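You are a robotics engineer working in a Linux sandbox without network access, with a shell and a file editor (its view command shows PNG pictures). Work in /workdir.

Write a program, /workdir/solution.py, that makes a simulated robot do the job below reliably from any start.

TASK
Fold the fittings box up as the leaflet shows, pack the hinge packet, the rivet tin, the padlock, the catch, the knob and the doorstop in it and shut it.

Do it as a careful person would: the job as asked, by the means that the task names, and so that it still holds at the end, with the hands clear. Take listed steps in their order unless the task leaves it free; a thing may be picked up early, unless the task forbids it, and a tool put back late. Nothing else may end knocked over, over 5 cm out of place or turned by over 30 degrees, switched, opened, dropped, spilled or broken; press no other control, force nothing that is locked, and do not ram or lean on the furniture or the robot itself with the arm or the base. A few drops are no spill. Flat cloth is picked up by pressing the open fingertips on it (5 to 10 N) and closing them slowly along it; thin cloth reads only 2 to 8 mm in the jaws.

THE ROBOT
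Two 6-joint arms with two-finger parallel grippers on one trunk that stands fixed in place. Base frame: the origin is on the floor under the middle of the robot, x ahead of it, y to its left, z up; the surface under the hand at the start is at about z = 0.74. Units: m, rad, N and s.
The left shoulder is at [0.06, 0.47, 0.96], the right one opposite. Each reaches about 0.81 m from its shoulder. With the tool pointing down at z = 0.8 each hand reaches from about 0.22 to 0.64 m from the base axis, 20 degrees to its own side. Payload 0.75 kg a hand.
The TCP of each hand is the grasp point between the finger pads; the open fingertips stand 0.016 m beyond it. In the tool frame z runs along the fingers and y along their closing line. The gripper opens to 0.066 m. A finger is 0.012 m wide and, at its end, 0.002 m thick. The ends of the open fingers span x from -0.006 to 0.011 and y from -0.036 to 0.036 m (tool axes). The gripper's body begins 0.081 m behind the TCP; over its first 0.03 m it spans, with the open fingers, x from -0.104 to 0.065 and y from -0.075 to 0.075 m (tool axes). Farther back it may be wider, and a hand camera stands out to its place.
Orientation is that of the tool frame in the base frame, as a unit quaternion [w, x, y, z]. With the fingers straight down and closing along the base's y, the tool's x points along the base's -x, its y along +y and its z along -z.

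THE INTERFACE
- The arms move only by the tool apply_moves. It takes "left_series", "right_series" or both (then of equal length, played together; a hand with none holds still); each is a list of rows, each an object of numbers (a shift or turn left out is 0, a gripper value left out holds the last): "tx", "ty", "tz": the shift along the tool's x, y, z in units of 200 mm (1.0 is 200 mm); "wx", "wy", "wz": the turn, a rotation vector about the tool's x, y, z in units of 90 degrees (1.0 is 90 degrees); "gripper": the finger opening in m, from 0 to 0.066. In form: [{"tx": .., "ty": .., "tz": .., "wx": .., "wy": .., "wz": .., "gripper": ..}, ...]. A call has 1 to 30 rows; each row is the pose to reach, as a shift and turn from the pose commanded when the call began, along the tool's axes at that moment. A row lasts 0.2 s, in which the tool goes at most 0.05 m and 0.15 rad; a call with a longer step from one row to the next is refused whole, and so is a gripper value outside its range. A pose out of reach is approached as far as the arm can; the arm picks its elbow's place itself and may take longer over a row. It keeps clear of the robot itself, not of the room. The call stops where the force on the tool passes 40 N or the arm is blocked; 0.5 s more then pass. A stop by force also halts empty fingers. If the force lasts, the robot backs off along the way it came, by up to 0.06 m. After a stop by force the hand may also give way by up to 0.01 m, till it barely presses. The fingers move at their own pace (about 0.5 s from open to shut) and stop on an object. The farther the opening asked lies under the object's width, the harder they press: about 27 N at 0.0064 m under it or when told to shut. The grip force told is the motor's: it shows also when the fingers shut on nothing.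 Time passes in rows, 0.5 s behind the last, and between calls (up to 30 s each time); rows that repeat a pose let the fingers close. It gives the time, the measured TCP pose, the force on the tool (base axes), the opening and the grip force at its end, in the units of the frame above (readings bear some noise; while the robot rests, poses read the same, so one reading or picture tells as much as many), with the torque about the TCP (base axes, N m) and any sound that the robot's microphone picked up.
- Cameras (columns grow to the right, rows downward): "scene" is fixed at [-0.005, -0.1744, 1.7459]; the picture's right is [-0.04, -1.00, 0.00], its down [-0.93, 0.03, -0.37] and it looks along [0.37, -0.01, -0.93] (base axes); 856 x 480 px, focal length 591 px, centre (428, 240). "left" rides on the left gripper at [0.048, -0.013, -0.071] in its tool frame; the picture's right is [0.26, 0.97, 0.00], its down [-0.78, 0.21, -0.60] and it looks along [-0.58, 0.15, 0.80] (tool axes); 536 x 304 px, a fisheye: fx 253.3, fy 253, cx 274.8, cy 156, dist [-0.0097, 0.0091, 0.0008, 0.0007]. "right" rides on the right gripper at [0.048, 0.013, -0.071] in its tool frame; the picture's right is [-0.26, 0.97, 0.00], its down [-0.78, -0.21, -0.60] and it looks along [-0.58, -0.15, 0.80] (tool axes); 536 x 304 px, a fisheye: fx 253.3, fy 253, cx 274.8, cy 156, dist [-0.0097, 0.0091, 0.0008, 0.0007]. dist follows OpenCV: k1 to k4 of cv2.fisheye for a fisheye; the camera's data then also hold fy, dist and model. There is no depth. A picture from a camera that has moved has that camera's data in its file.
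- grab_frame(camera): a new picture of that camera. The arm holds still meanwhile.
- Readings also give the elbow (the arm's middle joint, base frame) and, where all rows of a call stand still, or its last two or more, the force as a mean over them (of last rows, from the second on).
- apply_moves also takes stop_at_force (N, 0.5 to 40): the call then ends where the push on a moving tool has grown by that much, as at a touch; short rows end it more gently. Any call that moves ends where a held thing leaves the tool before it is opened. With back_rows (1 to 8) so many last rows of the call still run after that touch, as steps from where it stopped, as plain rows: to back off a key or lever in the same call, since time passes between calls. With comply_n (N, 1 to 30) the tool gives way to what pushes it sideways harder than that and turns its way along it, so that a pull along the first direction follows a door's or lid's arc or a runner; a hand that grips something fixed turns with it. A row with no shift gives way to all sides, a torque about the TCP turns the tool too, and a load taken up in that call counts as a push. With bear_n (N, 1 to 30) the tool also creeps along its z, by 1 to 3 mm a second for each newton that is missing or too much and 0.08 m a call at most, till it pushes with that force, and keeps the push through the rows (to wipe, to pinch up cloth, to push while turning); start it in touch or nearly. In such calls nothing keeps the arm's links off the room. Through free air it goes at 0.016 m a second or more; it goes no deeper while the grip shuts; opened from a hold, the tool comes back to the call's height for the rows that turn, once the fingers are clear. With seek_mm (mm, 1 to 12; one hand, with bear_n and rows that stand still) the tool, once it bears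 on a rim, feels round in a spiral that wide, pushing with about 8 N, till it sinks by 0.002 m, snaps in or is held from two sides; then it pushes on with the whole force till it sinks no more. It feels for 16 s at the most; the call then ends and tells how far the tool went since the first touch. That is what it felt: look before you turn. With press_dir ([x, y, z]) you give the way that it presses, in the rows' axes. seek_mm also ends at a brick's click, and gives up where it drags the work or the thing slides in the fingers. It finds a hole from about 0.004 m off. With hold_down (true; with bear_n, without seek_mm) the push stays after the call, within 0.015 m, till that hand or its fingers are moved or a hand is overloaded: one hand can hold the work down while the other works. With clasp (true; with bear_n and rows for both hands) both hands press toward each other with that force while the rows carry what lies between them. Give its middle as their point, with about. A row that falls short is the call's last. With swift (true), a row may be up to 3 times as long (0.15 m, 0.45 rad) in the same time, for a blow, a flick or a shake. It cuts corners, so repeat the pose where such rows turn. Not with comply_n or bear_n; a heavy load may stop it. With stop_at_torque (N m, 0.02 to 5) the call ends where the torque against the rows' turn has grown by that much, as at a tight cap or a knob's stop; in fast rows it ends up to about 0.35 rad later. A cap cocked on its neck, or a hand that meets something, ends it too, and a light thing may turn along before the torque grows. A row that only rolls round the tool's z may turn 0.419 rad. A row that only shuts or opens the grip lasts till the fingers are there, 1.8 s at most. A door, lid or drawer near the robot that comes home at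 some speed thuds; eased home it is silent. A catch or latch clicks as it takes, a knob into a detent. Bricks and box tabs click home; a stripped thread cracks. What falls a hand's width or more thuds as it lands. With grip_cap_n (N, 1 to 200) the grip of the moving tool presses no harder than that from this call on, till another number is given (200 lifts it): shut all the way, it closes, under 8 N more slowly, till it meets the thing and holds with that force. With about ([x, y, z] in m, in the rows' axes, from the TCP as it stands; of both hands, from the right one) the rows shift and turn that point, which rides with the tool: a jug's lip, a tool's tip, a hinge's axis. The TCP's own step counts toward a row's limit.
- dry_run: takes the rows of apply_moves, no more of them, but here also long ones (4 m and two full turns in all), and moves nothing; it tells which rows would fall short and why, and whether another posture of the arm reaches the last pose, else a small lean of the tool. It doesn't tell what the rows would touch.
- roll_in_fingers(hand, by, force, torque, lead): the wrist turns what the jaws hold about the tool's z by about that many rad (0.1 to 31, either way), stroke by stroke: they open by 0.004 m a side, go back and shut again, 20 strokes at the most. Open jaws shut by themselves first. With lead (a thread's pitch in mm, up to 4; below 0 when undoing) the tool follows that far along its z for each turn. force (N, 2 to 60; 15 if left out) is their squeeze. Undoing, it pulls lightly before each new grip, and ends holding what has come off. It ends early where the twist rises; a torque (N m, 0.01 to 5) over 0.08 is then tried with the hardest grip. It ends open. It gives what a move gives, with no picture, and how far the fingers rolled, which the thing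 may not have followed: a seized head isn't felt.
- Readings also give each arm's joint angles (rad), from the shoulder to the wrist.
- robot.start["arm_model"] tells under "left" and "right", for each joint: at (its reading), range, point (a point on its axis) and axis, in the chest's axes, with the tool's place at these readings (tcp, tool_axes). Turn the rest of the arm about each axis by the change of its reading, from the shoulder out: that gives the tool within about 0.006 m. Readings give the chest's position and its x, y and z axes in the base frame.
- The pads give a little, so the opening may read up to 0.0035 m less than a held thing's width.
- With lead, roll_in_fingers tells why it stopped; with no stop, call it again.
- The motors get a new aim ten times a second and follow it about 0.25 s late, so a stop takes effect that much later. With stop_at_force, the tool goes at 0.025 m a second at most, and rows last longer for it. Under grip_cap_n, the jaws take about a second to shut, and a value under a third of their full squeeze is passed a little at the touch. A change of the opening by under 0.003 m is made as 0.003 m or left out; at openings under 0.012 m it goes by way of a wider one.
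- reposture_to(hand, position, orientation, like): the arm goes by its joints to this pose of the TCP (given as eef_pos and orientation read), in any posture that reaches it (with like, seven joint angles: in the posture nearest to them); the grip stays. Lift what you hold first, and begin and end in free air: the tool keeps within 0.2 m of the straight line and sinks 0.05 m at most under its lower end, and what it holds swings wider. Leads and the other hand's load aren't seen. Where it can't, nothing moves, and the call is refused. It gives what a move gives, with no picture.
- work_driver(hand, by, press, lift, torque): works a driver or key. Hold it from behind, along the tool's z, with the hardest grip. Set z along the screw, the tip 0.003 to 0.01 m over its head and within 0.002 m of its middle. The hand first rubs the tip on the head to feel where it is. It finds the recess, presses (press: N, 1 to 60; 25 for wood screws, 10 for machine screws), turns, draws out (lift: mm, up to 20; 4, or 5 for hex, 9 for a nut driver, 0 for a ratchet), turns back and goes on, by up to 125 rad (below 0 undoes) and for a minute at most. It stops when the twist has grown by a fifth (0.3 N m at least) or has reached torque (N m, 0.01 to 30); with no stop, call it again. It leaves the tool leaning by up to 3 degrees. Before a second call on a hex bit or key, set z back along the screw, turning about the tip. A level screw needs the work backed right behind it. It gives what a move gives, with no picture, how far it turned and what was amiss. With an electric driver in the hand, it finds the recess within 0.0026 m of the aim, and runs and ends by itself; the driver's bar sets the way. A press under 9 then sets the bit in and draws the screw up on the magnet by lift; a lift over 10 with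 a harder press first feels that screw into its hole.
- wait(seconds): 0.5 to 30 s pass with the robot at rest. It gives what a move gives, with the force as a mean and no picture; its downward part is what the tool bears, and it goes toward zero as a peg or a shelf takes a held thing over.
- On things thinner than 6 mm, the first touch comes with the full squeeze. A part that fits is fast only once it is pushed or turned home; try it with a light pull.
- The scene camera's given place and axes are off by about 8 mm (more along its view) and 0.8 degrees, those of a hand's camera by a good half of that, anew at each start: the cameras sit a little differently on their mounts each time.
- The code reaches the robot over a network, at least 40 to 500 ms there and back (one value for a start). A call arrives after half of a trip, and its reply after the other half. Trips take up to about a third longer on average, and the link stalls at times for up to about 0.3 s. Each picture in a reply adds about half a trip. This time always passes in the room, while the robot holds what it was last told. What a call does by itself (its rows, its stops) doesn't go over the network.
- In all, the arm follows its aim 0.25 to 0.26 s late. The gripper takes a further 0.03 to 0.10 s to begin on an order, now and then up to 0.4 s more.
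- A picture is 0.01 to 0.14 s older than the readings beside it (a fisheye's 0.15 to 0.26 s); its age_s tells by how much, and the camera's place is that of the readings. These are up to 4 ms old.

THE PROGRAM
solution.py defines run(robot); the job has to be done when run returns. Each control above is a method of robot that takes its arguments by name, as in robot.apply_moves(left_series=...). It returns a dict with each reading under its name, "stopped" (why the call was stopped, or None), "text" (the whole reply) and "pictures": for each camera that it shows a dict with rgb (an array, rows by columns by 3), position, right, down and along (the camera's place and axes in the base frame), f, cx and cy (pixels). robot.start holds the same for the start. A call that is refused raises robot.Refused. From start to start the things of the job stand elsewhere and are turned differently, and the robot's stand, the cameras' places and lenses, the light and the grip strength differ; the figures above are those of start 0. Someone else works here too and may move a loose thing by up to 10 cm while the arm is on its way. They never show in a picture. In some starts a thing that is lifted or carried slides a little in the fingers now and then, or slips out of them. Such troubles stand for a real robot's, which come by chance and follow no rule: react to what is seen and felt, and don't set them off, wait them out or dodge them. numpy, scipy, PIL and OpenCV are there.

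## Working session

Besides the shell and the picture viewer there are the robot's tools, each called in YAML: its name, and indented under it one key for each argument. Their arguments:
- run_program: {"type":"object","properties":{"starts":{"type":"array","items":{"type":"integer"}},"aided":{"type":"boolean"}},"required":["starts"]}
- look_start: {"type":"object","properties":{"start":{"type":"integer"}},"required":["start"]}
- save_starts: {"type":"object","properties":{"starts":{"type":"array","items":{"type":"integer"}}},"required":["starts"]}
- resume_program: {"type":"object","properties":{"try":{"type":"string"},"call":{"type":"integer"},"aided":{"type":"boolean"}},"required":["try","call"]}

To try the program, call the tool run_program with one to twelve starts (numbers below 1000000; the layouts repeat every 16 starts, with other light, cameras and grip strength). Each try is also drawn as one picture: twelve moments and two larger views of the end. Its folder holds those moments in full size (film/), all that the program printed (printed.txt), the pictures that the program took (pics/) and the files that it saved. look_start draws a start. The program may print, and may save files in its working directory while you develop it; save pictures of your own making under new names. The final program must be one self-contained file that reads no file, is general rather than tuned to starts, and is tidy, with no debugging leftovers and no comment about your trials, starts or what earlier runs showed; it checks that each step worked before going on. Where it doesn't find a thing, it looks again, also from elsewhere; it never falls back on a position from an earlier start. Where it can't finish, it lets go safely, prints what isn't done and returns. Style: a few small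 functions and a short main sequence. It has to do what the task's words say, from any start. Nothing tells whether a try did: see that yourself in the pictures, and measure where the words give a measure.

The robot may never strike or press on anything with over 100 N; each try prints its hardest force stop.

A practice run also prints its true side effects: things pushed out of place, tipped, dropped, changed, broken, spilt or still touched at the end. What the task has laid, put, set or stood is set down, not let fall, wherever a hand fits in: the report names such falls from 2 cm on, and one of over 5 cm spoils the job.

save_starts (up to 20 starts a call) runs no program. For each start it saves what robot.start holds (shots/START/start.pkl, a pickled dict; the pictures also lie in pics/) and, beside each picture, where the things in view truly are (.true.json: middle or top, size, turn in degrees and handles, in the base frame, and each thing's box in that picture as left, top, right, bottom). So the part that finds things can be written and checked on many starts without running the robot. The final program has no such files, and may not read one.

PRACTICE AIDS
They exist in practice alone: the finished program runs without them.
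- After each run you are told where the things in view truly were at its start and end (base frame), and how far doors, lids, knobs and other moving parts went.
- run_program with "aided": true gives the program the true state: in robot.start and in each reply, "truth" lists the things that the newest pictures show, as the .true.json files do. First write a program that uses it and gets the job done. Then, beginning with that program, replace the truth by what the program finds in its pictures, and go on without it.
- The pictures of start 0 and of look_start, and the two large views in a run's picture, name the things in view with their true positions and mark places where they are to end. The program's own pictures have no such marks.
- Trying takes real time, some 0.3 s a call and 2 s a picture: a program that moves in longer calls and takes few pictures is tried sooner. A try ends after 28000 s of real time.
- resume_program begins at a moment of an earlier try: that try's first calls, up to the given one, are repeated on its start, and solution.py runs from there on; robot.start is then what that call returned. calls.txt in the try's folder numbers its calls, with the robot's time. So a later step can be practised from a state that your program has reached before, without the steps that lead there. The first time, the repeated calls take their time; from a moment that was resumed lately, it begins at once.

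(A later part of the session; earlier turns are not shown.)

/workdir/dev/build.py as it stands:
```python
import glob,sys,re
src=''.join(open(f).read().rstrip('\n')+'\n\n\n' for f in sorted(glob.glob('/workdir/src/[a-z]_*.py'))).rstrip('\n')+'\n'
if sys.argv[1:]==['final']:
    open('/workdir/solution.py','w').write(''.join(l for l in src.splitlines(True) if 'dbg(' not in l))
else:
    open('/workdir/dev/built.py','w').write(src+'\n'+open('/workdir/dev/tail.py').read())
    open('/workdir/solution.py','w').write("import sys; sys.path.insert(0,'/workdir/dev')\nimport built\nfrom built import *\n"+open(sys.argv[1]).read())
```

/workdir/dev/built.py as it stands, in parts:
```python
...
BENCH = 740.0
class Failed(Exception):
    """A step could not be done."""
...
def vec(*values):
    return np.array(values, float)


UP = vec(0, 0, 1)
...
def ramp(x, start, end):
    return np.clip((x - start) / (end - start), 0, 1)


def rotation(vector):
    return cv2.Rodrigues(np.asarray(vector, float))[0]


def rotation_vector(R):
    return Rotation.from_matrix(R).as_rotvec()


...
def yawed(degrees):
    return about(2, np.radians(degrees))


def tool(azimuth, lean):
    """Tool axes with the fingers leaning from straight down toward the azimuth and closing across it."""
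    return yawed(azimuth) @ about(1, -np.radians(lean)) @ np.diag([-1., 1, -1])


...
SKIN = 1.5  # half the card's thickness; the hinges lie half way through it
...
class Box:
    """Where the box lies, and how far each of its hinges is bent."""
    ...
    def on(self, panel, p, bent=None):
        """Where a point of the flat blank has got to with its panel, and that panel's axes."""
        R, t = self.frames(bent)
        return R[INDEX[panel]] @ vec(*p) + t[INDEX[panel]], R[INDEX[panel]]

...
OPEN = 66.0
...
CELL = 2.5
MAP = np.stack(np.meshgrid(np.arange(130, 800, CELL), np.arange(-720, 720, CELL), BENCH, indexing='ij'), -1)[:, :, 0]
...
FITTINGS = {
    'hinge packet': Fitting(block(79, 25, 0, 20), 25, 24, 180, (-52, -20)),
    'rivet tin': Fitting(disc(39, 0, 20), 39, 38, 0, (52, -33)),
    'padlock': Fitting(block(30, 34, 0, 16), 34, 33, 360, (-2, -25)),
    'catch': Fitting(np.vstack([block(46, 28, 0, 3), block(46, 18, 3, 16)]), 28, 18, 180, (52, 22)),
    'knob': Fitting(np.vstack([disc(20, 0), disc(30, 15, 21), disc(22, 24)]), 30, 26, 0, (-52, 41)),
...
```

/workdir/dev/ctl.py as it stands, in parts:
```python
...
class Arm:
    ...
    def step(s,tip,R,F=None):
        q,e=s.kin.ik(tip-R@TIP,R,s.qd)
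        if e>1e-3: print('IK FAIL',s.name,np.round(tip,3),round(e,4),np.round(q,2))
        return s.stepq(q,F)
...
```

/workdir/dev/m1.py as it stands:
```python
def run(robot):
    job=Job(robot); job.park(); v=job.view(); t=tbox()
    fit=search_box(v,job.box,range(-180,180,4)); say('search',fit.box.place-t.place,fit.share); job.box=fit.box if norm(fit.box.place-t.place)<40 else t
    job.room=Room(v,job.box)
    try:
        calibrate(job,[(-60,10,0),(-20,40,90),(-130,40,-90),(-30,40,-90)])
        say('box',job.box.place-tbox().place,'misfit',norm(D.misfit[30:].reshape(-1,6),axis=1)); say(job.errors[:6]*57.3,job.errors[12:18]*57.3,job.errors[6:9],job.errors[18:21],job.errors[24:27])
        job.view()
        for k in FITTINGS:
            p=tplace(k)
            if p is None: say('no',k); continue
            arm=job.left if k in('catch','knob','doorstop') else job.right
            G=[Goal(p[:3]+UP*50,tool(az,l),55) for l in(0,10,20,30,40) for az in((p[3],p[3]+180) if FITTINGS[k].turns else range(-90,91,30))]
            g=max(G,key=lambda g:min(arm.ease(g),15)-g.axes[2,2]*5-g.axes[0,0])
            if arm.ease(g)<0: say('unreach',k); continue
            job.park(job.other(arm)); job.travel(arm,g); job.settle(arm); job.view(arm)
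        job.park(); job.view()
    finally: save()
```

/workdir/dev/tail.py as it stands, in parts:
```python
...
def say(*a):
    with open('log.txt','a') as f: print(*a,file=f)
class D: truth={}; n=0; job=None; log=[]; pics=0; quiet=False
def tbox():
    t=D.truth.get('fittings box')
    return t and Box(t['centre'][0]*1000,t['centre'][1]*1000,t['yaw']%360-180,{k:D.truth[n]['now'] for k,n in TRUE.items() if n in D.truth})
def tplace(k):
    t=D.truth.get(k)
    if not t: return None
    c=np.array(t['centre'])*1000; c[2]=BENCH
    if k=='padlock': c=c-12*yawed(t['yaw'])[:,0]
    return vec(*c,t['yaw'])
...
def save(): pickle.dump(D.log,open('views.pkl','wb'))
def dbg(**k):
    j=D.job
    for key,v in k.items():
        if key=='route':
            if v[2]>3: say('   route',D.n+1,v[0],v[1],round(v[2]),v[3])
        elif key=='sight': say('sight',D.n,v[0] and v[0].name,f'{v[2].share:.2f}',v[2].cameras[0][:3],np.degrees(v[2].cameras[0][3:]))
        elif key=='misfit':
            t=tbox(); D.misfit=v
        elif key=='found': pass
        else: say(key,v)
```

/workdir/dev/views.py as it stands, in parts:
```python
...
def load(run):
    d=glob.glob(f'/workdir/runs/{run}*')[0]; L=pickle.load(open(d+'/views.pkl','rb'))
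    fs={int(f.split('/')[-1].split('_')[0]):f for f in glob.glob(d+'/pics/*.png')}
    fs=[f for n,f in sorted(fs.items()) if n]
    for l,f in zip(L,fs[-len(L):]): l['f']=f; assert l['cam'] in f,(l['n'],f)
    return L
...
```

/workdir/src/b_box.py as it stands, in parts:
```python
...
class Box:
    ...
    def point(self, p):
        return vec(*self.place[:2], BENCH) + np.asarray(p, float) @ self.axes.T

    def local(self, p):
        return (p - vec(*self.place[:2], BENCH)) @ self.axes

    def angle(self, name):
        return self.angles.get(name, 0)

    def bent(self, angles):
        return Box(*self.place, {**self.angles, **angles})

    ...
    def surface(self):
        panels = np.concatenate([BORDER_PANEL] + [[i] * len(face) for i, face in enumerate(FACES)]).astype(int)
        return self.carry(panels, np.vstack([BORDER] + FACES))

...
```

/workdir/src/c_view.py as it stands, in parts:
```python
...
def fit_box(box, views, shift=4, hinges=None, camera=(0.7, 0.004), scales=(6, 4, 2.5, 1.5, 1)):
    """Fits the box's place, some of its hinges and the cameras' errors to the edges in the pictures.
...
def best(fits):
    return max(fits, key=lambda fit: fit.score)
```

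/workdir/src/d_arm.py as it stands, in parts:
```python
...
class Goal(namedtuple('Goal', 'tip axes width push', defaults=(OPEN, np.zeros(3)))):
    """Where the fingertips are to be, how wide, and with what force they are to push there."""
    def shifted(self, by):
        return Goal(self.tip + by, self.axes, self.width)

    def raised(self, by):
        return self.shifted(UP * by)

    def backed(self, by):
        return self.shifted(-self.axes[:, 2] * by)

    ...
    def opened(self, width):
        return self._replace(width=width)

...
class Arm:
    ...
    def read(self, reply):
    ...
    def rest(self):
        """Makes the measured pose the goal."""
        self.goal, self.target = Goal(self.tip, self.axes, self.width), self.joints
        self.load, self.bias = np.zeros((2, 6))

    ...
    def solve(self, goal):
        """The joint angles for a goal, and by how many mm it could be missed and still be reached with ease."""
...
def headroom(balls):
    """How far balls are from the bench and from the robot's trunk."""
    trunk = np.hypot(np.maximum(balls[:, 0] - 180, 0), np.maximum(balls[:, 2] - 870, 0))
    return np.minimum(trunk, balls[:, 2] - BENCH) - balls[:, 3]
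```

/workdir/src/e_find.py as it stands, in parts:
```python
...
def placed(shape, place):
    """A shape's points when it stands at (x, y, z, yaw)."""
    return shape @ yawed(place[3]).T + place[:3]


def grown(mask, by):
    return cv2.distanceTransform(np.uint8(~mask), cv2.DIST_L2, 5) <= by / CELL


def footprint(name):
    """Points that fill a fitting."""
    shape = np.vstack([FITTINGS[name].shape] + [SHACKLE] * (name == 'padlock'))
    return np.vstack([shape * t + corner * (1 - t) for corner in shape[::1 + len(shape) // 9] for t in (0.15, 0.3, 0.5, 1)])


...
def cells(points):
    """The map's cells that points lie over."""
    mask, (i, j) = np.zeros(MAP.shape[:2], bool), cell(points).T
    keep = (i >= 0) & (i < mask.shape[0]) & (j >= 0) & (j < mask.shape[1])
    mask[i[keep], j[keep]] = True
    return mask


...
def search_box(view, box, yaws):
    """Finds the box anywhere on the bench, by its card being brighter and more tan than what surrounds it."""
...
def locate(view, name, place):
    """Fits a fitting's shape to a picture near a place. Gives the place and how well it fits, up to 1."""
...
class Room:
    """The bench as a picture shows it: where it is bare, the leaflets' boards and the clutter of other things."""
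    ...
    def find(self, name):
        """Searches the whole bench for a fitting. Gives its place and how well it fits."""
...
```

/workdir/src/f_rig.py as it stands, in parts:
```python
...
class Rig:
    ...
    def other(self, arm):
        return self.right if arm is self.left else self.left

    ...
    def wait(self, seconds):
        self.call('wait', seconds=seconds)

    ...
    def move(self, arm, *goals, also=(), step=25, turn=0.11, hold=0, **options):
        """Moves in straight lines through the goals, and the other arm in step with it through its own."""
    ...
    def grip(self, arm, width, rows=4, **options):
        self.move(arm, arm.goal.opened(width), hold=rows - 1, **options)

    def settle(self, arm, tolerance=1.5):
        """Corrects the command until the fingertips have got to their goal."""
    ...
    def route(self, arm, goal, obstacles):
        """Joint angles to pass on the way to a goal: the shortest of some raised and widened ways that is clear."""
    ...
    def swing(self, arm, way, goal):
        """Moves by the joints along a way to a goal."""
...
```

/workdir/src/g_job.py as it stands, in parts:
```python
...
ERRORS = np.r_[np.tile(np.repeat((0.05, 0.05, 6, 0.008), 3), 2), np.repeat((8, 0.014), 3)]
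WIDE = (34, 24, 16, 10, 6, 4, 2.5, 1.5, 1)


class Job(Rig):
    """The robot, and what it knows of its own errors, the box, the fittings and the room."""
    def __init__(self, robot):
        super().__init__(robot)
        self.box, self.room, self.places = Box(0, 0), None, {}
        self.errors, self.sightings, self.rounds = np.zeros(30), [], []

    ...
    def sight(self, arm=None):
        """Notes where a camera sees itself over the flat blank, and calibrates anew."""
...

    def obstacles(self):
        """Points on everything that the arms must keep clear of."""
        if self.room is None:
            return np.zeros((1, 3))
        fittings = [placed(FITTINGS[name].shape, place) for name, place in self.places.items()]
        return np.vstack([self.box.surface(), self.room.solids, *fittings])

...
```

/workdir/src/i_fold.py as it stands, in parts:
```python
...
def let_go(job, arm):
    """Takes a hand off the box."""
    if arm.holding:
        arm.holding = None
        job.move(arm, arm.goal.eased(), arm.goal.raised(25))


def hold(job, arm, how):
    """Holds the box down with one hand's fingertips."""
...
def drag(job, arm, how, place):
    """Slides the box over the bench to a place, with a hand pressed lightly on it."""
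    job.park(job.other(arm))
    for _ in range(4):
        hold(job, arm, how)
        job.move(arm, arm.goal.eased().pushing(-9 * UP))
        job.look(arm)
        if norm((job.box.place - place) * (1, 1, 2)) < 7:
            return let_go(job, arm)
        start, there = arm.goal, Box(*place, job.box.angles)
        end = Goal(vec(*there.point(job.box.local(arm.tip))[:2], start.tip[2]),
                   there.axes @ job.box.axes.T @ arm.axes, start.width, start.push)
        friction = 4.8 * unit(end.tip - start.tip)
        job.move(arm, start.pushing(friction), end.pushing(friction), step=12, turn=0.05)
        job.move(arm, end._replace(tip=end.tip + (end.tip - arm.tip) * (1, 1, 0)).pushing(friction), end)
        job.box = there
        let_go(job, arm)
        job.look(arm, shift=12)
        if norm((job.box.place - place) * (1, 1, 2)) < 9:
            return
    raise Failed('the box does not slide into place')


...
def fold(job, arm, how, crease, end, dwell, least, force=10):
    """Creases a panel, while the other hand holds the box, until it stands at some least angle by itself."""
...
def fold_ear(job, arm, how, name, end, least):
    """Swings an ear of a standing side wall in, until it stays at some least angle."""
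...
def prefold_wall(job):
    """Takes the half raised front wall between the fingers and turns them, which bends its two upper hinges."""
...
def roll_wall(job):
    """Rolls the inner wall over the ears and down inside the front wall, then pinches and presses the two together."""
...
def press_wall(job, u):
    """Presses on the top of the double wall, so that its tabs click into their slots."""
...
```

View /workdir/tmp/a.png

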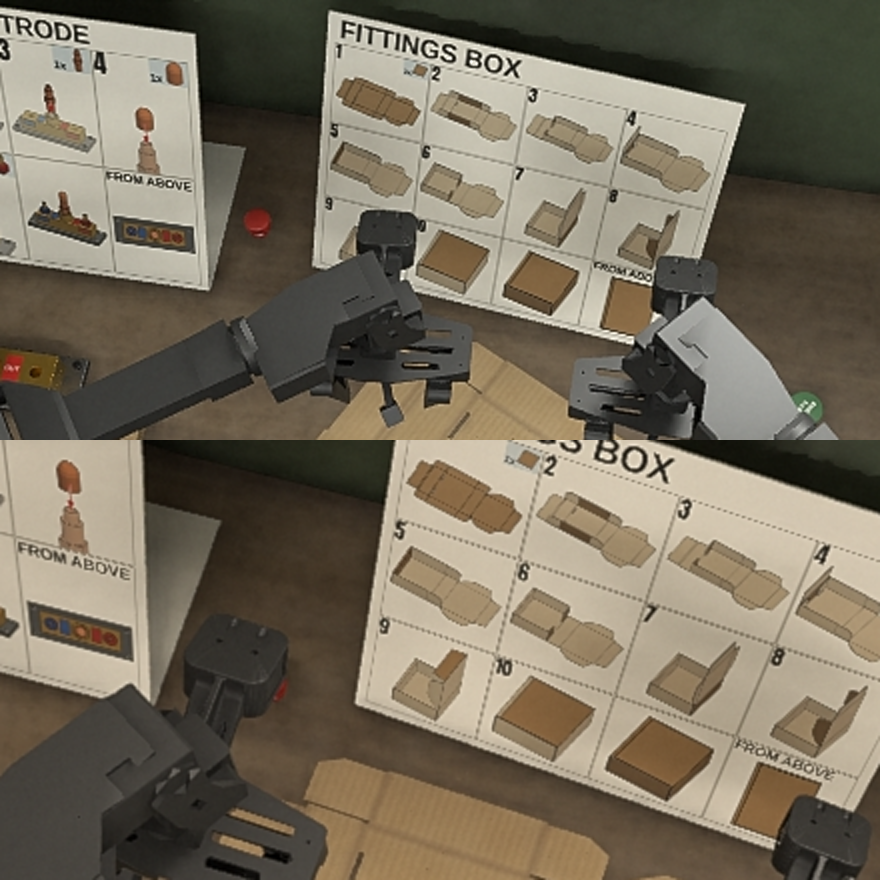

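```bash
cd /workdir && python3 - <<'E'
s=open('src/g_job.py').read()
s=s[:s.index("    def obstacles(self):")]
s=s.replace("self.box, self.room, self.places = Box(0, 0), None, {}","self.box, self.room, self.places, self.packed = Box(0, 0), None, {}, set()\n        self.solids, self.locked, self.tucked = np.zeros((1, 3)), False, False")
s+='''    def loose(self, doubt):
        """The hinges that may have moved since they were last seen."""
        return {name: doubt for name, angle in self.box.angles.items() if angle and not (self.locked and name in WALLS)}

    def look(self, *arms, hinge=None, shift=4, doubt=()):
        """Fits the box anew to the hands' pictures. hinge is a panel and the range in which to search for its angle."""
        views, loose = [self.view(arm) for arm in arms], {**self.loose(3), **dict(doubt)}
        name, low, high = hinge or ('base', 0, 0)
        guesses = [self.box.bent({name: angle}) for angle in np.arange(low, high + 1, 6)] if hinge else [self.box]
        loose.update({name: 7} if hinge else {})
        fit = best(fit_box(guess, views, shift, loose, scales=(6, 3, 1.5, 1)) for guess in guesses)
        if fit.share < 0.4 or shift > 4:
            fit = best([fit, *(fit_box(guess, views, 12, loose, scales=WIDE[k:])
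                               for guess in (fit.box, self.box) for k in range(4))])
        dbg(look=(arms, hinge, fit))
        if fit.share < 0.2:
            raise Failed('the box is not where it was expected')
        self.box = fit.box

    def obstacles(self, but=None):
        """Points on everything that the arms must keep clear of."""
        fittings = [placed(footprint(name), place) for name, place in self.places.items() if name != but]
        return np.vstack([self.box.surface(), self.solids, *fittings])

    def travel(self, arm, goal):
        """Takes an arm to a goal through free air. The other one makes room unless it is holding the box."""
        if goal is not arm.park and not self.other(arm).holding:
            self.park(self.other(arm))
        if arm.ease(goal) < -3:
            raise Failed('a pose is out of reach')
        self.swing(arm, self.route(arm, goal, self.obstacles()), goal)

    def park(self, *arms):
        for arm in arms or self.arms:
            if norm(arm.goal.tip - arm.park.tip) > 60:
                self.travel(arm, arm.park)


# ---------------------------------------------------------------- getting ready

def survey(job):
    """Finds the box, the room and the loose fittings in a picture of the whole bench."""
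    job.park()
    view = job.view()
    guesses = job.box, search_box(view, job.box, range(-180, 180, 4)).box
    fit = best(fit_box(guess, [view], 6, job.loose(6)) for guess in guesses)
    if fit.share < 0.3:
        raise Failed('the box is not in sight')
    job.box, job.room = fit.box, Room(view, fit.box)
    for name in FITTINGS.keys() - job.packed:
        job.places[name], score = job.room.find(name)
        dbg(item=(name, job.places[name], score))
        if score < 0.45:
            del job.places[name]
    job.solids = job.room.solids(job.places)
    dbg(look=((), None, fit))


def viewpoint(job, arm, azimuth, lean, roll):
    """A free pose with this orientation from which the arm's camera looks at the blank, if there is one."""
    axes, solids = tool(azimuth * arm.side, lean) @ yawed(roll * arm.side), cKDTree(job.solids)
    for v, u in product((90, 0, 150, -90, -170), (0, -60, 60)):
        goal = Goal(job.box.point((u, v * arm.side - 50 * (arm is job.right), 0)) - axes @ (-100, 0, 115), axes)
        q, ease = arm.solve(goal)
        balls = arm.balls(q)
        if ease > 20 and min((solids.query(balls[:, :3])[0] - balls[:, 3]).min(), headroom(balls).min()) > 40:
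            return goal


def calibrate(job, orientations):
    """Calibrates both arms and the scene camera by looking at the flat blank from several sides."""
    survey(job)
    earlier = list(job.sightings)
    job.rounds.append(job.box.place.copy())
    try:
        job.sight()
        for arm in job.arms:
            for goal in filter(None, (viewpoint(job, arm, *orientation) for orientation in orientations)):
                job.travel(arm, goal)
                job.sight(arm)
            if sum(sighting.arm is arm for sighting in job.sightings) < 2:
                raise Failed(f'the {arm.name} camera does not find the box')
        survey(job)
        if norm(job.box.place - job.rounds[-1]) > 6:
            raise Failed('the box has moved')
    except Failed:
        job.sightings = earlier
        job.rounds.pop()
        raise
'''
s=s.replace("WIDE = (34, 24, 16, 10, 6, 4, 2.5, 1.5, 1)\n","WIDE = (34, 24, 16, 10, 6, 4, 2.5, 1.5, 1)\nWALLS = ('far side', 'near side', 'far front ear', 'near front ear', 'front', 'top', 'inner')\n")
open('src/g_job.py','w').write(s)

open('src/h_carry.py','w').write('''# ---------------------------------------------------------------- carrying fittings

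Plan = namedtuple('Plan', 'arm take put place')


def grasp(name, place, turn, lean, tilt=0):
    """The open fingers round a fitting, turned against its length, leaning along and tilted across the jaws."""
    axes, width = tool(place[3] + turn, lean), FITTINGS[name].width + 24
    tip = place[:3] + UP * (6 + 0.3 * abs(tilt)) - 4.5 * axes[:, 0] + 6 * axes[:, 2] * (1, 1, 0)
    return Goal(tip, rotation(yawed(place[3] + turn)[:, 0] * np.radians(tilt)) @ axes, width)


def plan(job, name, targets):
    """The way to take a fitting and put it on one of some targets that leaves the most room and reach to spare."""
    fitting, tree = FITTINGS[name], cKDTree(job.obstacles(but=name))

    def spare(arm, goal):
        ease = arm.ease(goal, goal.backed(45))
        if ease < 0:
            return -100
        balls = np.vstack([arm.balls(arm.solve(end)[0], goal.width) for end in (goal, goal.backed(25))])
        room = tree.query(balls[:, :3])[0] - balls[:, 3] - 10 * (balls[:, 3] > 20)
        return min(ease, room.min() + 6, headroom(balls)[balls[:, 3] > 20].min() - 10, 12)

    found = [(-np.inf, None)]
    for arm, lean in product(job.arms, range(0, 41, 8)):
        takes = [(spare(arm, goal) - abs(tilt) / 3, turn, goal)
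                 for turn in range(0, 360, 180 if fitting.turns else 20)
                 for tilt in ((0, -10, 10, -20, 20) if fitting.turns else (0,))
                 for goal in [grasp(name, job.places[name], turn, lean, tilt)]]
        for worth, turn, take in sorted(takes, key=lambda option: -option[0])[:4]:
            for place, cost in targets if worth > -15 else ():
                put = grasp(name, place, turn * bool(fitting.turns), lean).opened(fitting.width + 9)
                twist = norm(rotation_vector(take.axes.T @ put.axes))
                if worth + 12 - lean / 8 - cost - twist > max(value for value, _ in found):
                    found.append((worth + spare(arm, put) - lean / 8 - cost - twist, Plan(arm, take, put, place)))
    value, chosen = max(found, key=lambda option: option[0])
    dbg(plan=(name, value, chosen))
    return chosen if value > -15 else None


def approach(job, name, targets):
    """Hovers over a fitting until the hand's camera has seen it where it is to be taken. Gives the plan."""
    chosen = None
    for _ in range(7):
        if name not in job.places:
            survey(job)
            continue
        if not (chosen := plan(job, name, targets)):
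            raise Failed(f'the {name} is out of reach')
        arm, expected = chosen.arm, job.places[name]
        job.travel(arm, chosen.take.backed(45))
        job.settle(arm)
        job.places[name], score = locate(job.view(arm), name, expected)
        change = job.places[name] - expected
        dbg(item=(name, job.places[name], score))
        if score < 0.5:
            del job.places[name]
        elif norm(change[:2]) < 6 and abs(np.sin(np.radians(change[3]))) < 0.12:
            return chosen._replace(take=chosen.take.shifted(change[:3]))
    raise Failed(f'the {name} was not found')


def carry(job, name, targets):
    """Picks a fitting up and sets it down on one of some targets."""
    def check():
        if not fitting.grip - 7 < arm.width < fitting.width + 5:
            arm.cargo = arm.cargo[:0]
            raise Failed(f'the {name} is not in the fingers')

    fitting, (arm, take, put, place) = FITTINGS[name], approach(job, name, targets)
    job.move(arm, take.backed(20), take, step=12)
    job.settle(arm)
    job.grip(arm, 0, 6)
    dbg(held=(name, arm.width))
    check()
    body = placed(fitting.shape * 0.75, job.places.pop(name))
    arm.cargo = np.c_[(body - arm.position) @ arm.axes, np.full(len(body), 8)]
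    job.move(arm, take.raised(40).opened(0), step=15)
    check()
    job.travel(arm, put.raised(65).opened(0))
    job.settle(arm, 2)
    check()
    job.move(arm, put.raised(8).opened(0), step=15)
    job.settle(arm, 2)
    job.move(arm, put.raised(-1).opened(0), step=4)
    check()
    job.places[name], arm.cargo = place, arm.cargo[:0]
    job.grip(arm, max(arm.width + 9, put.width))
    job.move(arm, arm.goal.raised(25), arm.goal.raised(65), step=15)


def bare_spots(job, name, keep_free, near):
    """Targets on bare bench for a fitting, each with a cost that grows with its distance from a point."""
    free = job.room.bare & ~keep_free & ~grown(cells(job.obstacles(but=name)), 5)
    room = cv2.distanceTransform(np.uint8(free), cv2.DIST_L2, 5) * CELL - norm(footprint(name)[:, :2], axis=1).max()
    cost = norm(MAP - near, axis=2) / 25 - np.minimum(room, 20) / 4 + np.where(room < 4, 1000, 0)
    spots = []
    while len(spots) < 14 and cost.min() < 500:
        spots.append((MAP.reshape(-1, 3)[cost.argmin()], cost.min()))
        cost[norm(MAP - spots[-1][0], axis=2) < 45] = 1000
    return [(vec(*spot, yaw), cost - spots[0][1]) for spot, cost in spots for yaw in range(0, 360, 45)]


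def clear_way(job, places):
    """Moves the fittings that lie where the box will be slid, on its way to some places, aside."""
    way = [job.box.place, *places]
    steps = np.vstack([np.linspace(a, b, 12) for a, b in zip(way, way[1:])])
    swept = grown(cells(np.vstack([Box(*place, job.box.angles).surface() for place in steps])), 25)
    for name in FITTINGS:
        if name in job.places and (cells(placed(footprint(name), job.places[name])) & swept).any():
            carry(job, name, bare_spots(job, name, grown(swept, 8), job.places[name][:3]))


def pack(job, name):
    """Puts a fitting on its spot in the box, by way of a nearer place on the bench if the hand needs that."""
    def spots():
        return [(vec(*job.box.point((*FITTINGS[name].spot, 3)), job.box.place[2] + turn), 0) for turn in (90, -90)]

    if name in job.packed:
        return
    if name in job.places and not plan(job, name, spots()):
        near = vec(400, 330 * np.sign(job.places[name][1]), BENCH)
        carry(job, name, bare_spots(job, name, grown(cells(job.box.surface()), 50), near))
    carry(job, name, spots())
    job.packed.add(name)
''')

open('src/j_lid.py','w').write('''# ---------------------------------------------------------------- the lid

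def lid_goal(box, back, lid=0, reach=118, off=0, force=0):
    """The fingertips on the lid's outer face at some reach from its hinge; under a low lid, the fingers at its edge."""
    angles, axes = {'back': back, 'lid': lid}, tool(90, 45)
    p, panel = box.on('lid', (0, -125 - reach, -SKIN - off), angles)
    if back < 45:
        p = np.maximum(box.on('lid', (0, -264.8, -SKIN), angles)[0] + axes @ (5 + off, 0, 140 - reach), (-99, -999, 8))
    else:
        p -= 4.5 * axes[:, 0] * np.clip(8 * axes[:, 0] @ panel[:, 2], -1, 1)
    return Goal(box.point(p), box.axes @ axes, 40, box.axes @ panel[:, 2] * force)


def slope(box):
    return box.angle('back') + 0.73 * box.angle('lid')


def lift_lid(job):
    """Lifts the lid by its flap, so that it stays far enough off the bench for the fingers to get under it."""
    def goal(back, lid, flap, width, reach=22):
        p, _ = job.box.on('flap', (0, -263.3 - reach, 0), {'back': back, 'lid': lid, 'flap': flap})
        return at(job.box, p, FLAP.axes(90 - back - lid - flap), width)

    def now():
        return [job.box.angle(name) for name in ('back', 'lid', 'flap')]

    arm = job.right
    hold(job, job.left, ON_FRONT_WALL)
    job.travel(arm, goal(*now(), 35, 60))
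    job.settle(arm, 2)
    job.look(arm)
    job.move(arm, goal(*now(), 35))
    job.grip(arm, 0)
    job.move(arm, *(goal(*angles, 0) for angles in np.linspace(now(), (55, 12, 50), 7)), step=20)
    job.wait(4)
    dbg(state='lifted')
    job.move(arm, goal(25, 5, 60, 0))
    job.grip(arm, 35, 3)
    job.move(arm, goal(25, 5, 60, 35, 70))
    job.box.angles.update(back=21, lid=0)
    job.look(arm, job.left, hinge=('back', 6, 36), doubt={'lid': 3, 'flap': 6})


def raise_lid(job):
    """Gets the right hand's fingers under the lid and pushes the back wall upright."""
    for _ in range(2):
        if slope(job.box) < 14:
            lift_lid(job)
    hold(job, job.left, ON_FRONT_WALL)
    job.travel(job.right, lid_goal(job.box, slope(job.box), reach=160))
    job.settle(job.right, 2)
    job.look(job.right)
    job.move(job.right, lid_goal(job.box, slope(job.box)), step=8)
    job.move(job.right, *(lid_goal(job.box, a, force=0.7) for a in np.linspace(slope(job.box), 92, 12)), step=20)
    dbg(state='raised')


def crease_back(job):
    """Stands the back wall up and keeps it there a while. It then leans back far enough for the packing."""
    raise_lid(job)
    job.wait(4)
    job.move(job.right, *(lid_goal(job.box, a) for a in (80, 65, 50, 40)), lid_goal(job.box, 33, reach=170), step=20)
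    job.box.angles.update(back=39, lid=0)
    job.look(job.right, job.left, hinge=('back', 21, 57), doubt={'lid': 3, 'flap': 6})
    let_go(job, job.left)
    if slope(job.box) < 26:
        raise Failed('the back wall does not stay up')


def tuck_flap(job):
    """Tips the raised lid over, then backs the box with one hand while the other guides the flap in behind the wall."""
    def goal(lid, flap, reach=26, off=0, force=0, down=0):
        p, axes = job.box.on('flap', (0, -263.3 - reach, -SKIN - off), {'back': 90, 'lid': lid, 'flap': flap})
        return at(job.box, p, FRONT.axes(45), 31, FRONT.finger, axes[:, 2] * force - UP * down)

    def behind(v, z=39, force=0):
        return at(job.box, (0, v, z), tool(90, 45), push=(0, force, 0))

    left, right = job.arms
    job.move(right, *(lid_goal(job.box, 90, a, force=1.5) for a in (10, 20, 30, 40, 50, 62)), step=15)
    right.holding = True
    let_go(job, left)
    job.move(left, at(job.box, (0, 125, 100), tool(-90, 45), 40))
    job.settle(right, 2)
    job.box.angles.update(back=90, lid=62)
    job.look(left, hinge=('lid', 50, 74), doubt={'flap': 8})
    lid, flap = job.box.angle('lid'), job.box.angle('flap')
    job.travel(left, goal(lid, flap, 60, 30))
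    job.move(left, goal(lid, flap, off=12))
    job.settle(left, 2)
    job.look(left)
    lid, flap = job.box.angle('lid'), job.box.angle('flap')
    job.move(left, goal(lid + 2, flap + 3, force=1), step=5)
    job.move(right, lid_goal(job.box, 90, lid, off=15), behind(-100, 70), behind(-95))
    job.move(right, behind(-82, force=2), step=5)
    job.settle(right, 2)
    dbg(state='backed')
    job.move(left, *(goal(64, a, force=1 + 3 * ramp(a, 60, 100)) for a in np.linspace(flap + 10, 118, 5)), step=8)
    dbg(state='118')
    job.move(left, goal(70, 118, force=4, down=1.5), goal(78, 116, force=4, down=1.5), step=6)
    dbg(state='78')
    job.move(left, at(job.box, (0, 75, 60), FRONT.axes(45), 31, FRONT.finger), step=5)
    job.move(left, at(job.box, (0, 120, 110), FRONT.axes(45), 31), also=[behind(-82)], step=10)
    job.box.angles.update(lid=78, flap=95)
    job.look(left, hinge=('lid', 36, 90), doubt={'flap': 10})


def press_lid(job):
    """Presses the lid home near its front edge."""
    def goal(z, force=0):
        return at(job.box, (0, 52, z), FRONT.axes(20), 0, push=(0, 0, -force))

    job.move(job.left, goal(110))
    job.move(job.left, goal(54, 4), goal(54, 12), step=8)
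    job.wait(6)
    dbg(state='home')
    job.move(job.left, goal(90), at(job.box, (0, 130, 120), FRONT.axes(20), 40),
             also=[at(job.box, (0, -130, 60), tool(90, 45))], step=10)
    job.right.holding = None
    job.wait(5)
    job.box.angles.update(lid=92, flap=88)
    job.look(*job.arms, hinge=('lid', 44, 98))
''')

open('src/k_main.py','w').write('''# ---------------------------------------------------------------- the job

def stations(job):
    """Where the box is to lie for the side walls, the front wall, the lid's panels and the back wall."""
    edge = MAP[job.room.bench & (abs(MAP[..., 1]) < 10)][:, 0].min()
    return vec((np.clip(edge + 162, 400, 422), 75, 0), (390, 40, 0), (np.clip(edge + 150, 392, 410), 95, 0), (385, 10, 0))


def get_ready(job):
    calibrate(job, [(-60, 10, 0), (-20, 40, 90), (-130, 40, -90), (-30, 40, -90)])


def make_room(job):
    clear_way(job, stations(job))
    drag(job, job.right, ON_BASE, stations(job)[0])
    calibrate(job, [(30, 40, -90), (0, 10, 0), (-100, 15, -45), (-80, 40, 90)])


def fold_sides(job):
    drag(job, job.right, ON_BASE, stations(job)[0])
    for crease in SIDES:
        fold(job, job.left, ON_BASE, crease, 141, 6, 76)


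def fold_front_ears(job):
    drag(job, job.right, BEHIND_BASE, stations(job)[1])
    for name in ('near front ear', 'far front ear'):
        fold_ear(job, job.left, BEHIND_BASE, name, 140, 72)


def fold_front(job):
    drag(job, job.right, BEHIND_BASE, stations(job)[1])
    fold(job, job.left, BEHIND_BASE, FRONT, 97, 6, 38, force=5.5)
    if job.box.angle('top') < 30:
        prefold_wall(job)


def lock_front(job):
    clicks = job.clicks
    roll_wall(job)
    for u in (0, 50, -50):
        if job.clicks < clicks + 2:
            press_wall(job, u)
    dbg(state=f'clicks {job.clicks - clicks}')
    if job.clicks < clicks + 2:
        raise Failed('the tabs do not click')
    job.locked = True
    job.box.angles.update(dict.fromkeys(WALLS, 90))


def fold_lid_panels(job):
    drag(job, job.left, ON_FRONT_WALL, stations(job)[2])
    for crease, u in zip(WINGS, (-30, 30)):
        fold(job, job.right, ON_LID[u], crease, 172, 1.5, 88)
    fold(job, job.right, BY_LID_HINGE, FLAP, 112, 3, 52)


def fold_back_ears(job):
    drag(job, job.left, ON_FRONT_WALL, stations(job)[3])
    for name in ('near back ear', 'far back ear'):
        fold_ear(job, job.right, ON_FRONT_WALL, name, 146, 78)


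def pack_all(job):
    survey(job)
    for name in FITTINGS:
        pack(job, name)


def shut(job):
    raise_lid(job)
    tuck_flap(job)
    if job.box.angle('lid') < 68:
        raise Failed('the flap has not gone in')
    press_lid(job)
    if job.box.angle('lid') < 85:
        raise Failed('the lid does not stay shut')


STEPS = {'finding the box': get_ready, 'making room': make_room, 'the side walls': fold_sides,
         'the front ears': fold_front_ears, 'the front wall': fold_front, 'locking the front wall': lock_front,
         'the wings and the flap': fold_lid_panels, 'the back ears': fold_back_ears, 'the back wall': crease_back,
         'packing': pack_all, 'shutting the lid': shut}


def withdraw(job):
    """Lets go of the box and takes both hands out of the way."""
    for arm in job.arms:
        arm.holding = None
        arm.rest()
        if arm.tip[2] < BENCH + 120:
            job.grip(arm, min(arm.width + 15, OPEN))
            job.move(arm, arm.goal.backed(40), arm.goal.backed(40).raised(30), step=15)
    job.park()


def attempt(job, step, tries=4):
    """Does a step; after a failure it lets go, looks at everything anew and tries again."""
    for k in range(tries):
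        try:
            if k:
                withdraw(job)
                survey(job)
            step(job)
            return True
        except Failed as trouble:
            print('Trouble:', trouble)
            dbg(failed=trouble)
    return False


def run(robot):
    job, left = Job(robot), list(STEPS)
    while left and attempt(job, STEPS[left[0]]):
        left.pop(0)
    attempt(job, withdraw)
    print('Not done: ' + ', '.join(left) if left else 'The box is folded, packed and shut.')
''')

t=open('dev/tail.py').read()
t=t[:t.index('def dbg(**k):')]+'''SHORT={'front':'F','top':'T','inner':'I','back':'B','lid':'L','flap':'P','far side':'fs','near side':'ns','far front ear':'ffe','near front ear':'nfe','far back ear':'fbe','near back ear':'nbe','far wing':'fw','near wing':'nw'}
def hands(j):
    t=tbox() or j.box
    return ' '.join(f"{a.name[0]}{np.round(t.local(a.tip)).astype(int)}e{np.round((a.tip-a.goal.tip)@t.axes).astype(int)}w{a.width:.0f}" for a in j.arms if norm(a.goal.tip-a.park.tip)>60)
def dbg(**k):
    j=D.job; T=f"{D.n} t{j.reply['time_s']:.0f}"
    for key,v in k.items():
        t=tbox()
        if key=='route':
            if v[2]>3: say('   route',D.n+1,v[0],v[1],round(v[2]),v[3])
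        elif key=='sight': say(T,'sight',v[0] and v[0].name,f'{v[2].share:.2f}',v[2].cameras[0][:3],np.degrees(v[2].cameras[0][3:]))
        elif key=='misfit': D.misfit=v
        elif key=='found': pass
        elif key=='look':
            arms,hinge,f=v; b=f.box; D.log[-1]['fit']=(b.place.copy(),dict(b.angles))
            for l in D.log[-max(len(arms),1):]: l['fit']=(b.place.copy(),dict(b.angles)); l['hinge']=hinge; l['group']=D.n
            names=[n for n in SHORT if (hinge and hinge[0]==n) or (t and abs(b.angle(n)-t.angle(n))>5)]
            say(T,'look',''.join(a.name[0] for a in arms) or 'S',sys._getframe(2).f_code.co_name,f'{f.share:.2f}',np.round(b.place).astype(int),b.place-t.place if t else '',*[f"{SHORT[n]}={b.angle(n):.0f}/{t.angle(n) if t else 0:.0f}" for n in names])
        elif key=='item':
            p=tplace(v[0]); e=v[1]-p if p is not None and v[1] is not None else None
            if e is not None: tn=FITTINGS[v[0]].turns; e[3]=(e[3]+tn/2)%tn-tn/2 if tn else 0
            if sys._getframe(1).f_code.co_name!='survey' or v[2]<0.55 or (e is not None and norm(e[:2])>15): say(T,'item',v[0],None if v[1] is None else np.round(v[1]).astype(int),f'{v[2]:.2f}',e)
        elif key=='plan':
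            c=v[2]; say(T,'plan',v[0],f'{v[1]:.1f}',c and (c.arm.name,np.round(c.take.axes[:,2],2).tolist(),np.round(c.place).astype(int).tolist()))
        elif key=='state':
            if D.aided:
                j.view(); t=tbox()
            say(T,'state',v,*([np.round(t.place).astype(int)]+[f'{SHORT[n]}={a:.0f}' for n,a in t.angles.items() if abs(a)>3 and not(j.locked and n in WALLS and abs(a-90)<4)] if t else []),hands(j))
        elif key=='failed':
            import traceback
            say(T,'FAILED',v,[f'{f.name}:{f.lineno}' for f in traceback.extract_tb(v.__traceback__)[1:]],hands(j))
        else: say(T,key,v)
def checkpoint(job,k):
    r,rep=job.robot,job.reply; job.robot=None; job.reply={a:b for a,b in rep.items() if a!='pictures'}
    pickle.dump((job,D.n,D.truth),open(f'ck{k}.pkl','wb')); job.robot,job.reply=r,rep
    say(f"==== step {k} call {D.n} t{rep['time_s']:.0f}",list(STEPS)[k] if k<len(STEPS) else 'end')
def devrun(robot,first=0,last=99,origin=None,tries=4,states=True):
    D.aided='truth' in robot.start and states
    if origin:
        job,D.n,D.truth=pickle.load(open(glob.glob(f'/workdir/runs/{origin}*')[0]+f'/ck{first}.pkl','rb')); job.robot=robot
    else: job=Job(robot)
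    D.job=job; take(robot.start)
    try:
        for k in range(first,min(last+1,len(STEPS))):
            checkpoint(job,k)
            if not attempt(job,list(STEPS.values())[k],tries): print('stopped in step',k); return job
        checkpoint(job,k+1)
        if k+1==len(STEPS): attempt(job,withdraw); print('done')
    finally: save()
    return job
'''
open('dev/tail.py','w').write(t)
open('dev/m1.py','w').write('def run(robot): devrun(robot,0,99,tries=2)\n')
E
python3 dev/build.py dev/m1.py && python3 -c "import sys; sys.path.insert(0,'dev'); import built" && head -5 runs/060_start4/calls.txt && ls runs/060_start4
```

```text
1 5.7 s apply_moves
2 9.9 s apply_moves
3 10.1 s grab_frame
4 11.7 s grab_frame
5 17.4 s apply_moves
calls.txt
film
film.png
log.txt
pics
printed.txt
solution.py
views.pkl
```

```bash
cd /workdir && python3 - <<'E'
s=open('src/i_fold.py').read()
s=s.replace("""    job.park(job.other(arm))
    for _ in range(4):
        hold(job, arm, how)
""","""    for _ in range(4):
        hold(job, arm, how)
        job.park(job.other(arm))
""")
open('src/i_fold.py','w').write(s)
E
python3 dev/build.py dev/m1.py
```

```text
(no output)
```

run_program:
  starts: [3,0]
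  aided: true

```text
start 3: the program ran to its end; ended at 703 s after 391 calls; force stops 0; side effects: none; picture: runs/061_start3/film.png
truly, at the start (base frame, m): fittings box middle [0.431, 0.046, 0.741], turned 175.0 degrees; hinge packet middle [0.342, -0.304, 0.75], turned -164.0 degrees; fittings box inside top [0.431, 0.045, 0.743], turned 175.0 degrees; rivet tin middle [0.45, -0.361, 0.75], turned 37.0 degrees; padlock middle [0.686, -0.288, 0.748], turned 63.0 degrees; catch middle [0.304, 0.286, 0.748], turned -53.0 degrees; knob middle [0.542, 0.375, 0.752], turned 35.0 degrees; doorstop middle [0.468, 0.294, 0.751], turned -63.0 degrees; fittings box right front ear middle [0.318, 0.157, 0.741], turned to -0.0 degrees (shut 90.0, open 0.0); fittings box inner wall middle [0.445, 0.203, 0.741], turned to -0.0 degrees (shut 90.0, open 0.0); fittings box wall top middle [0.442, 0.174, 0.741], turned to -0.0 degrees (shut 90.0, open 0.0); fittings box front wall middle [0.44, 0.146, 0.741], turned to -0.0 degrees (shut 90.0, open 0.0); fittings box right lid wing middle [0.302, -0.14, 0.741], turned to 0.0 degrees (shut 90.0, open 0.0); fittings box lid middle [0.413, -0.147, 0.741], turned to 0.0 degrees (shut 90.0, open 0.0); fittings box right back ear middle [0.3, -0.041, 0.741], turned to 0.0 degrees (shut 90.0, open 0.0); fittings box right side middle [0.309, 0.058, 0.741], turned to 0.0 degrees (shut 90.0, open 0.0)
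truly, at the end (base frame, m): fittings box middle [0.396, -0.069, 0.742], turned 177.0 degrees; hinge packet middle [0.3, -0.385, 0.75], turned 173.0 degrees; fittings box inside top [0.396, -0.071, 0.743], turned 177.0 degrees; rivet tin middle [0.449, -0.402, 0.75], turned 39.0 degrees; padlock middle [0.686, -0.288, 0.748], turned 63.0 degrees; catch middle [0.331, 0.364, 0.748], turned -45.0 degrees; knob middle [0.542, 0.375, 0.752], turned 35.0 degrees; doorstop middle [0.46, 0.35, 0.751], turned -63.0 degrees; fittings box inner wall middle [0.402, 0.054, 0.801], turned to 5.3 degrees (shut 90.0, open 0.0); fittings box right front ear middle [0.328, 0.006, 0.771], turned to 88.4 degrees (shut 90.0, open 0.0); fittings box wall top middle [0.402, 0.048, 0.773], turned to 40.7 degrees (shut 90.0, open 0.0); fittings box front wall middle [0.401, 0.026, 0.756], turned to 33.9 degrees (shut 90.0, open 0.0); fittings box right side middle [0.296, -0.064, 0.767], turned to 80.8 degrees (shut 90.0, open 0.0); fittings box left front ear middle [0.473, 0.003, 0.772], turned to 82.0 degrees (shut 90.0, open 0.0); fittings box left side middle [0.498, -0.073, 0.767], turned to 78.8 degrees (shut 90.0, open 0.0); fittings box right back ear middle [0.291, -0.164, 0.767], turned to -0.8 degrees (shut 90.0, open 0.0)
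truly, parts that move: fittings box right front ear turns from 90 (shut) to 0 (open) degrees: -0 at the start, -3.3 to 149.3 on the way, 88.4 at the end; fittings box inner wall turns from 90 (shut) to 0 (open) degrees: -0 at the start, -0.4 to 18.2 on the way, 5.3 at the end; fittings box wall top turns from 90 (shut) to 0 (open) degrees: -0 at the start, -0.5 to 88.4 on the way, 40.7 at the end; fittings box front wall turns from 90 (shut) to 0 (open) degrees: -0 at the start, -0 to 91.9 on the way, 33.9 at the end; fittings box right lid wing turns from 90 (shut) to 0 (open) degrees: 0 at the start, 0 to 0.2 on the way, 0.2 at the end; fittings box lid turns from 90 (shut) to 0 (open) degrees: 0 at the start, -0.2 to 0 on the way, -0.1 at the end; fittings box right back ear turns from 90 (shut) to 0 (open) degrees: 0 at the start, -3.3 to 0.2 on the way, -0.8 at the end; fittings box right side turns from 90 (shut) to 0 (open) degrees: 0 at the start, 0 to 136.2 on the way, 80.8 at the end
Trouble: a pose was out of reach
Trouble: the tabs do not click
stopped in step 5

start 0: the program ran to its end; ended at 356 s after 215 calls; force stops 0; side effects: none; picture: runs/061_start0/film.png
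truly, at the start (base frame, m): fittings box middle [0.391, -0.166, 0.741], turned 159.0 degrees; hinge packet middle [0.306, -0.532, 0.75], turned 62.0 degrees; fittings box inside top [0.391, -0.168, 0.743], turned 159.0 degrees; rivet tin middle [0.555, -0.358, 0.75], turned -12.0 degrees; padlock middle [0.395, -0.462, 0.748], turned -167.0 degrees; catch middle [0.298, 0.192, 0.748], turned 112.0 degrees; knob middle [0.391, 0.18, 0.752], turned -83.0 degrees; doorstop middle [0.576, 0.173, 0.751], turned 49.0 degrees; fittings box right front ear middle [0.313, -0.029, 0.741], turned to -0.0 degrees (shut 90.0, open 0.0); fittings box left lid wing middle [0.425, -0.39, 0.741], turned to 0.0 degrees (shut 90.0, open 0.0); fittings box left back ear middle [0.47, -0.302, 0.741], turned to 0.0 degrees (shut 90.0, open 0.0); fittings box right side middle [0.277, -0.123, 0.741], turned to 0.0 degrees (shut 90.0, open 0.0); fittings box lid middle [0.322, -0.348, 0.741], turned to -0.0 degrees (shut 90.0, open 0.0); fittings box back wall middle [0.356, -0.259, 0.741], turned to -0.0 degrees (shut 90.0, open 0.0); fittings box front wall middle [0.427, -0.073, 0.741], turned to -0.0 degrees (shut 90.0, open 0.0); fittings box wall top middle [0.437, -0.046, 0.741], turned to -0.0 degrees (shut 90.0, open 0.0)
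truly, at the end (base frame, m): fittings box middle [0.42, 0.074, 0.741], turned 173.0 degrees; hinge packet middle [0.522, -0.472, 0.75], turned 44.0 degrees; fittings box inside top [0.419, 0.073, 0.743], turned 173.0 degrees; rivet tin middle [0.555, -0.358, 0.75], turned -12.0 degrees; padlock middle [0.609, -0.466, 0.748], turned 179.0 degrees; catch middle [0.298, 0.38, 0.748], turned 91.0 degrees; knob middle [0.527, 0.336, 0.752], turned -77.0 degrees; doorstop middle [0.639, 0.143, 0.751], turned 49.0 degrees; fittings box back wall middle [0.407, -0.025, 0.742], turned to 0.0 degrees (shut 90.0, open 0.0); fittings box front wall middle [0.432, 0.173, 0.742], turned to 0.2 degrees (shut 90.0, open 0.0); fittings box right side middle [0.298, 0.089, 0.742], turned to 0.5 degrees (shut 90.0, open 0.0); fittings box left side middle [0.541, 0.059, 0.742], turned to 0.5 degrees (shut 90.0, open 0.0); fittings box wall top middle [0.435, 0.202, 0.742], turned to 0.0 degrees (shut 90.0, open 0.0); fittings box right back ear middle [0.286, -0.009, 0.742], turned to 0.5 degrees (shut 90.0, open 0.0); fittings box right front ear middle [0.311, 0.189, 0.742], turned to 0.0 degrees (shut 90.0, open 0.0); fittings box left back ear middle [0.529, -0.039, 0.742], turned to 0.3 degrees (shut 90.0, open 0.0)
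truly, parts that move: fittings box right front ear turns from 90 (shut) to 0 (open) degrees: -0 at the start, -0 to -0 on the way, 0 at the end; fittings box left lid wing turns from 90 (shut) to 0 (open) degrees: 0 at the start, 0 to 0 on the way, 0 at the end; fittings box left back ear turns from 90 (shut) to 0 (open) degrees: 0 at the start, 0 to 0.3 on the way, 0.3 at the end; fittings box right side turns from 90 (shut) to 0 (open) degrees: 0 at the start, 0 to 0.5 on the way, 0.5 at the end; fittings box lid turns from 90 (shut) to 0 (open) degrees: -0 at the start, -0 to -0 on the way, -0 at the end; fittings box back wall turns from 90 (shut) to 0 (open) degrees: -0 at the start, -0 to 0.1 on the way, 0 at the end; fittings box front wall turns from 90 (shut) to 0 (open) degrees: -0 at the start, -0 to 0.2 on the way, 0.2 at the end; fittings box wall top turns from 90 (shut) to 0 (open) degrees: -0 at the start, -0 to -0 on the way, 0 at the end
Trouble: the box does not slide into place
Trouble: the box does not slide into place
stopped in step 1
```

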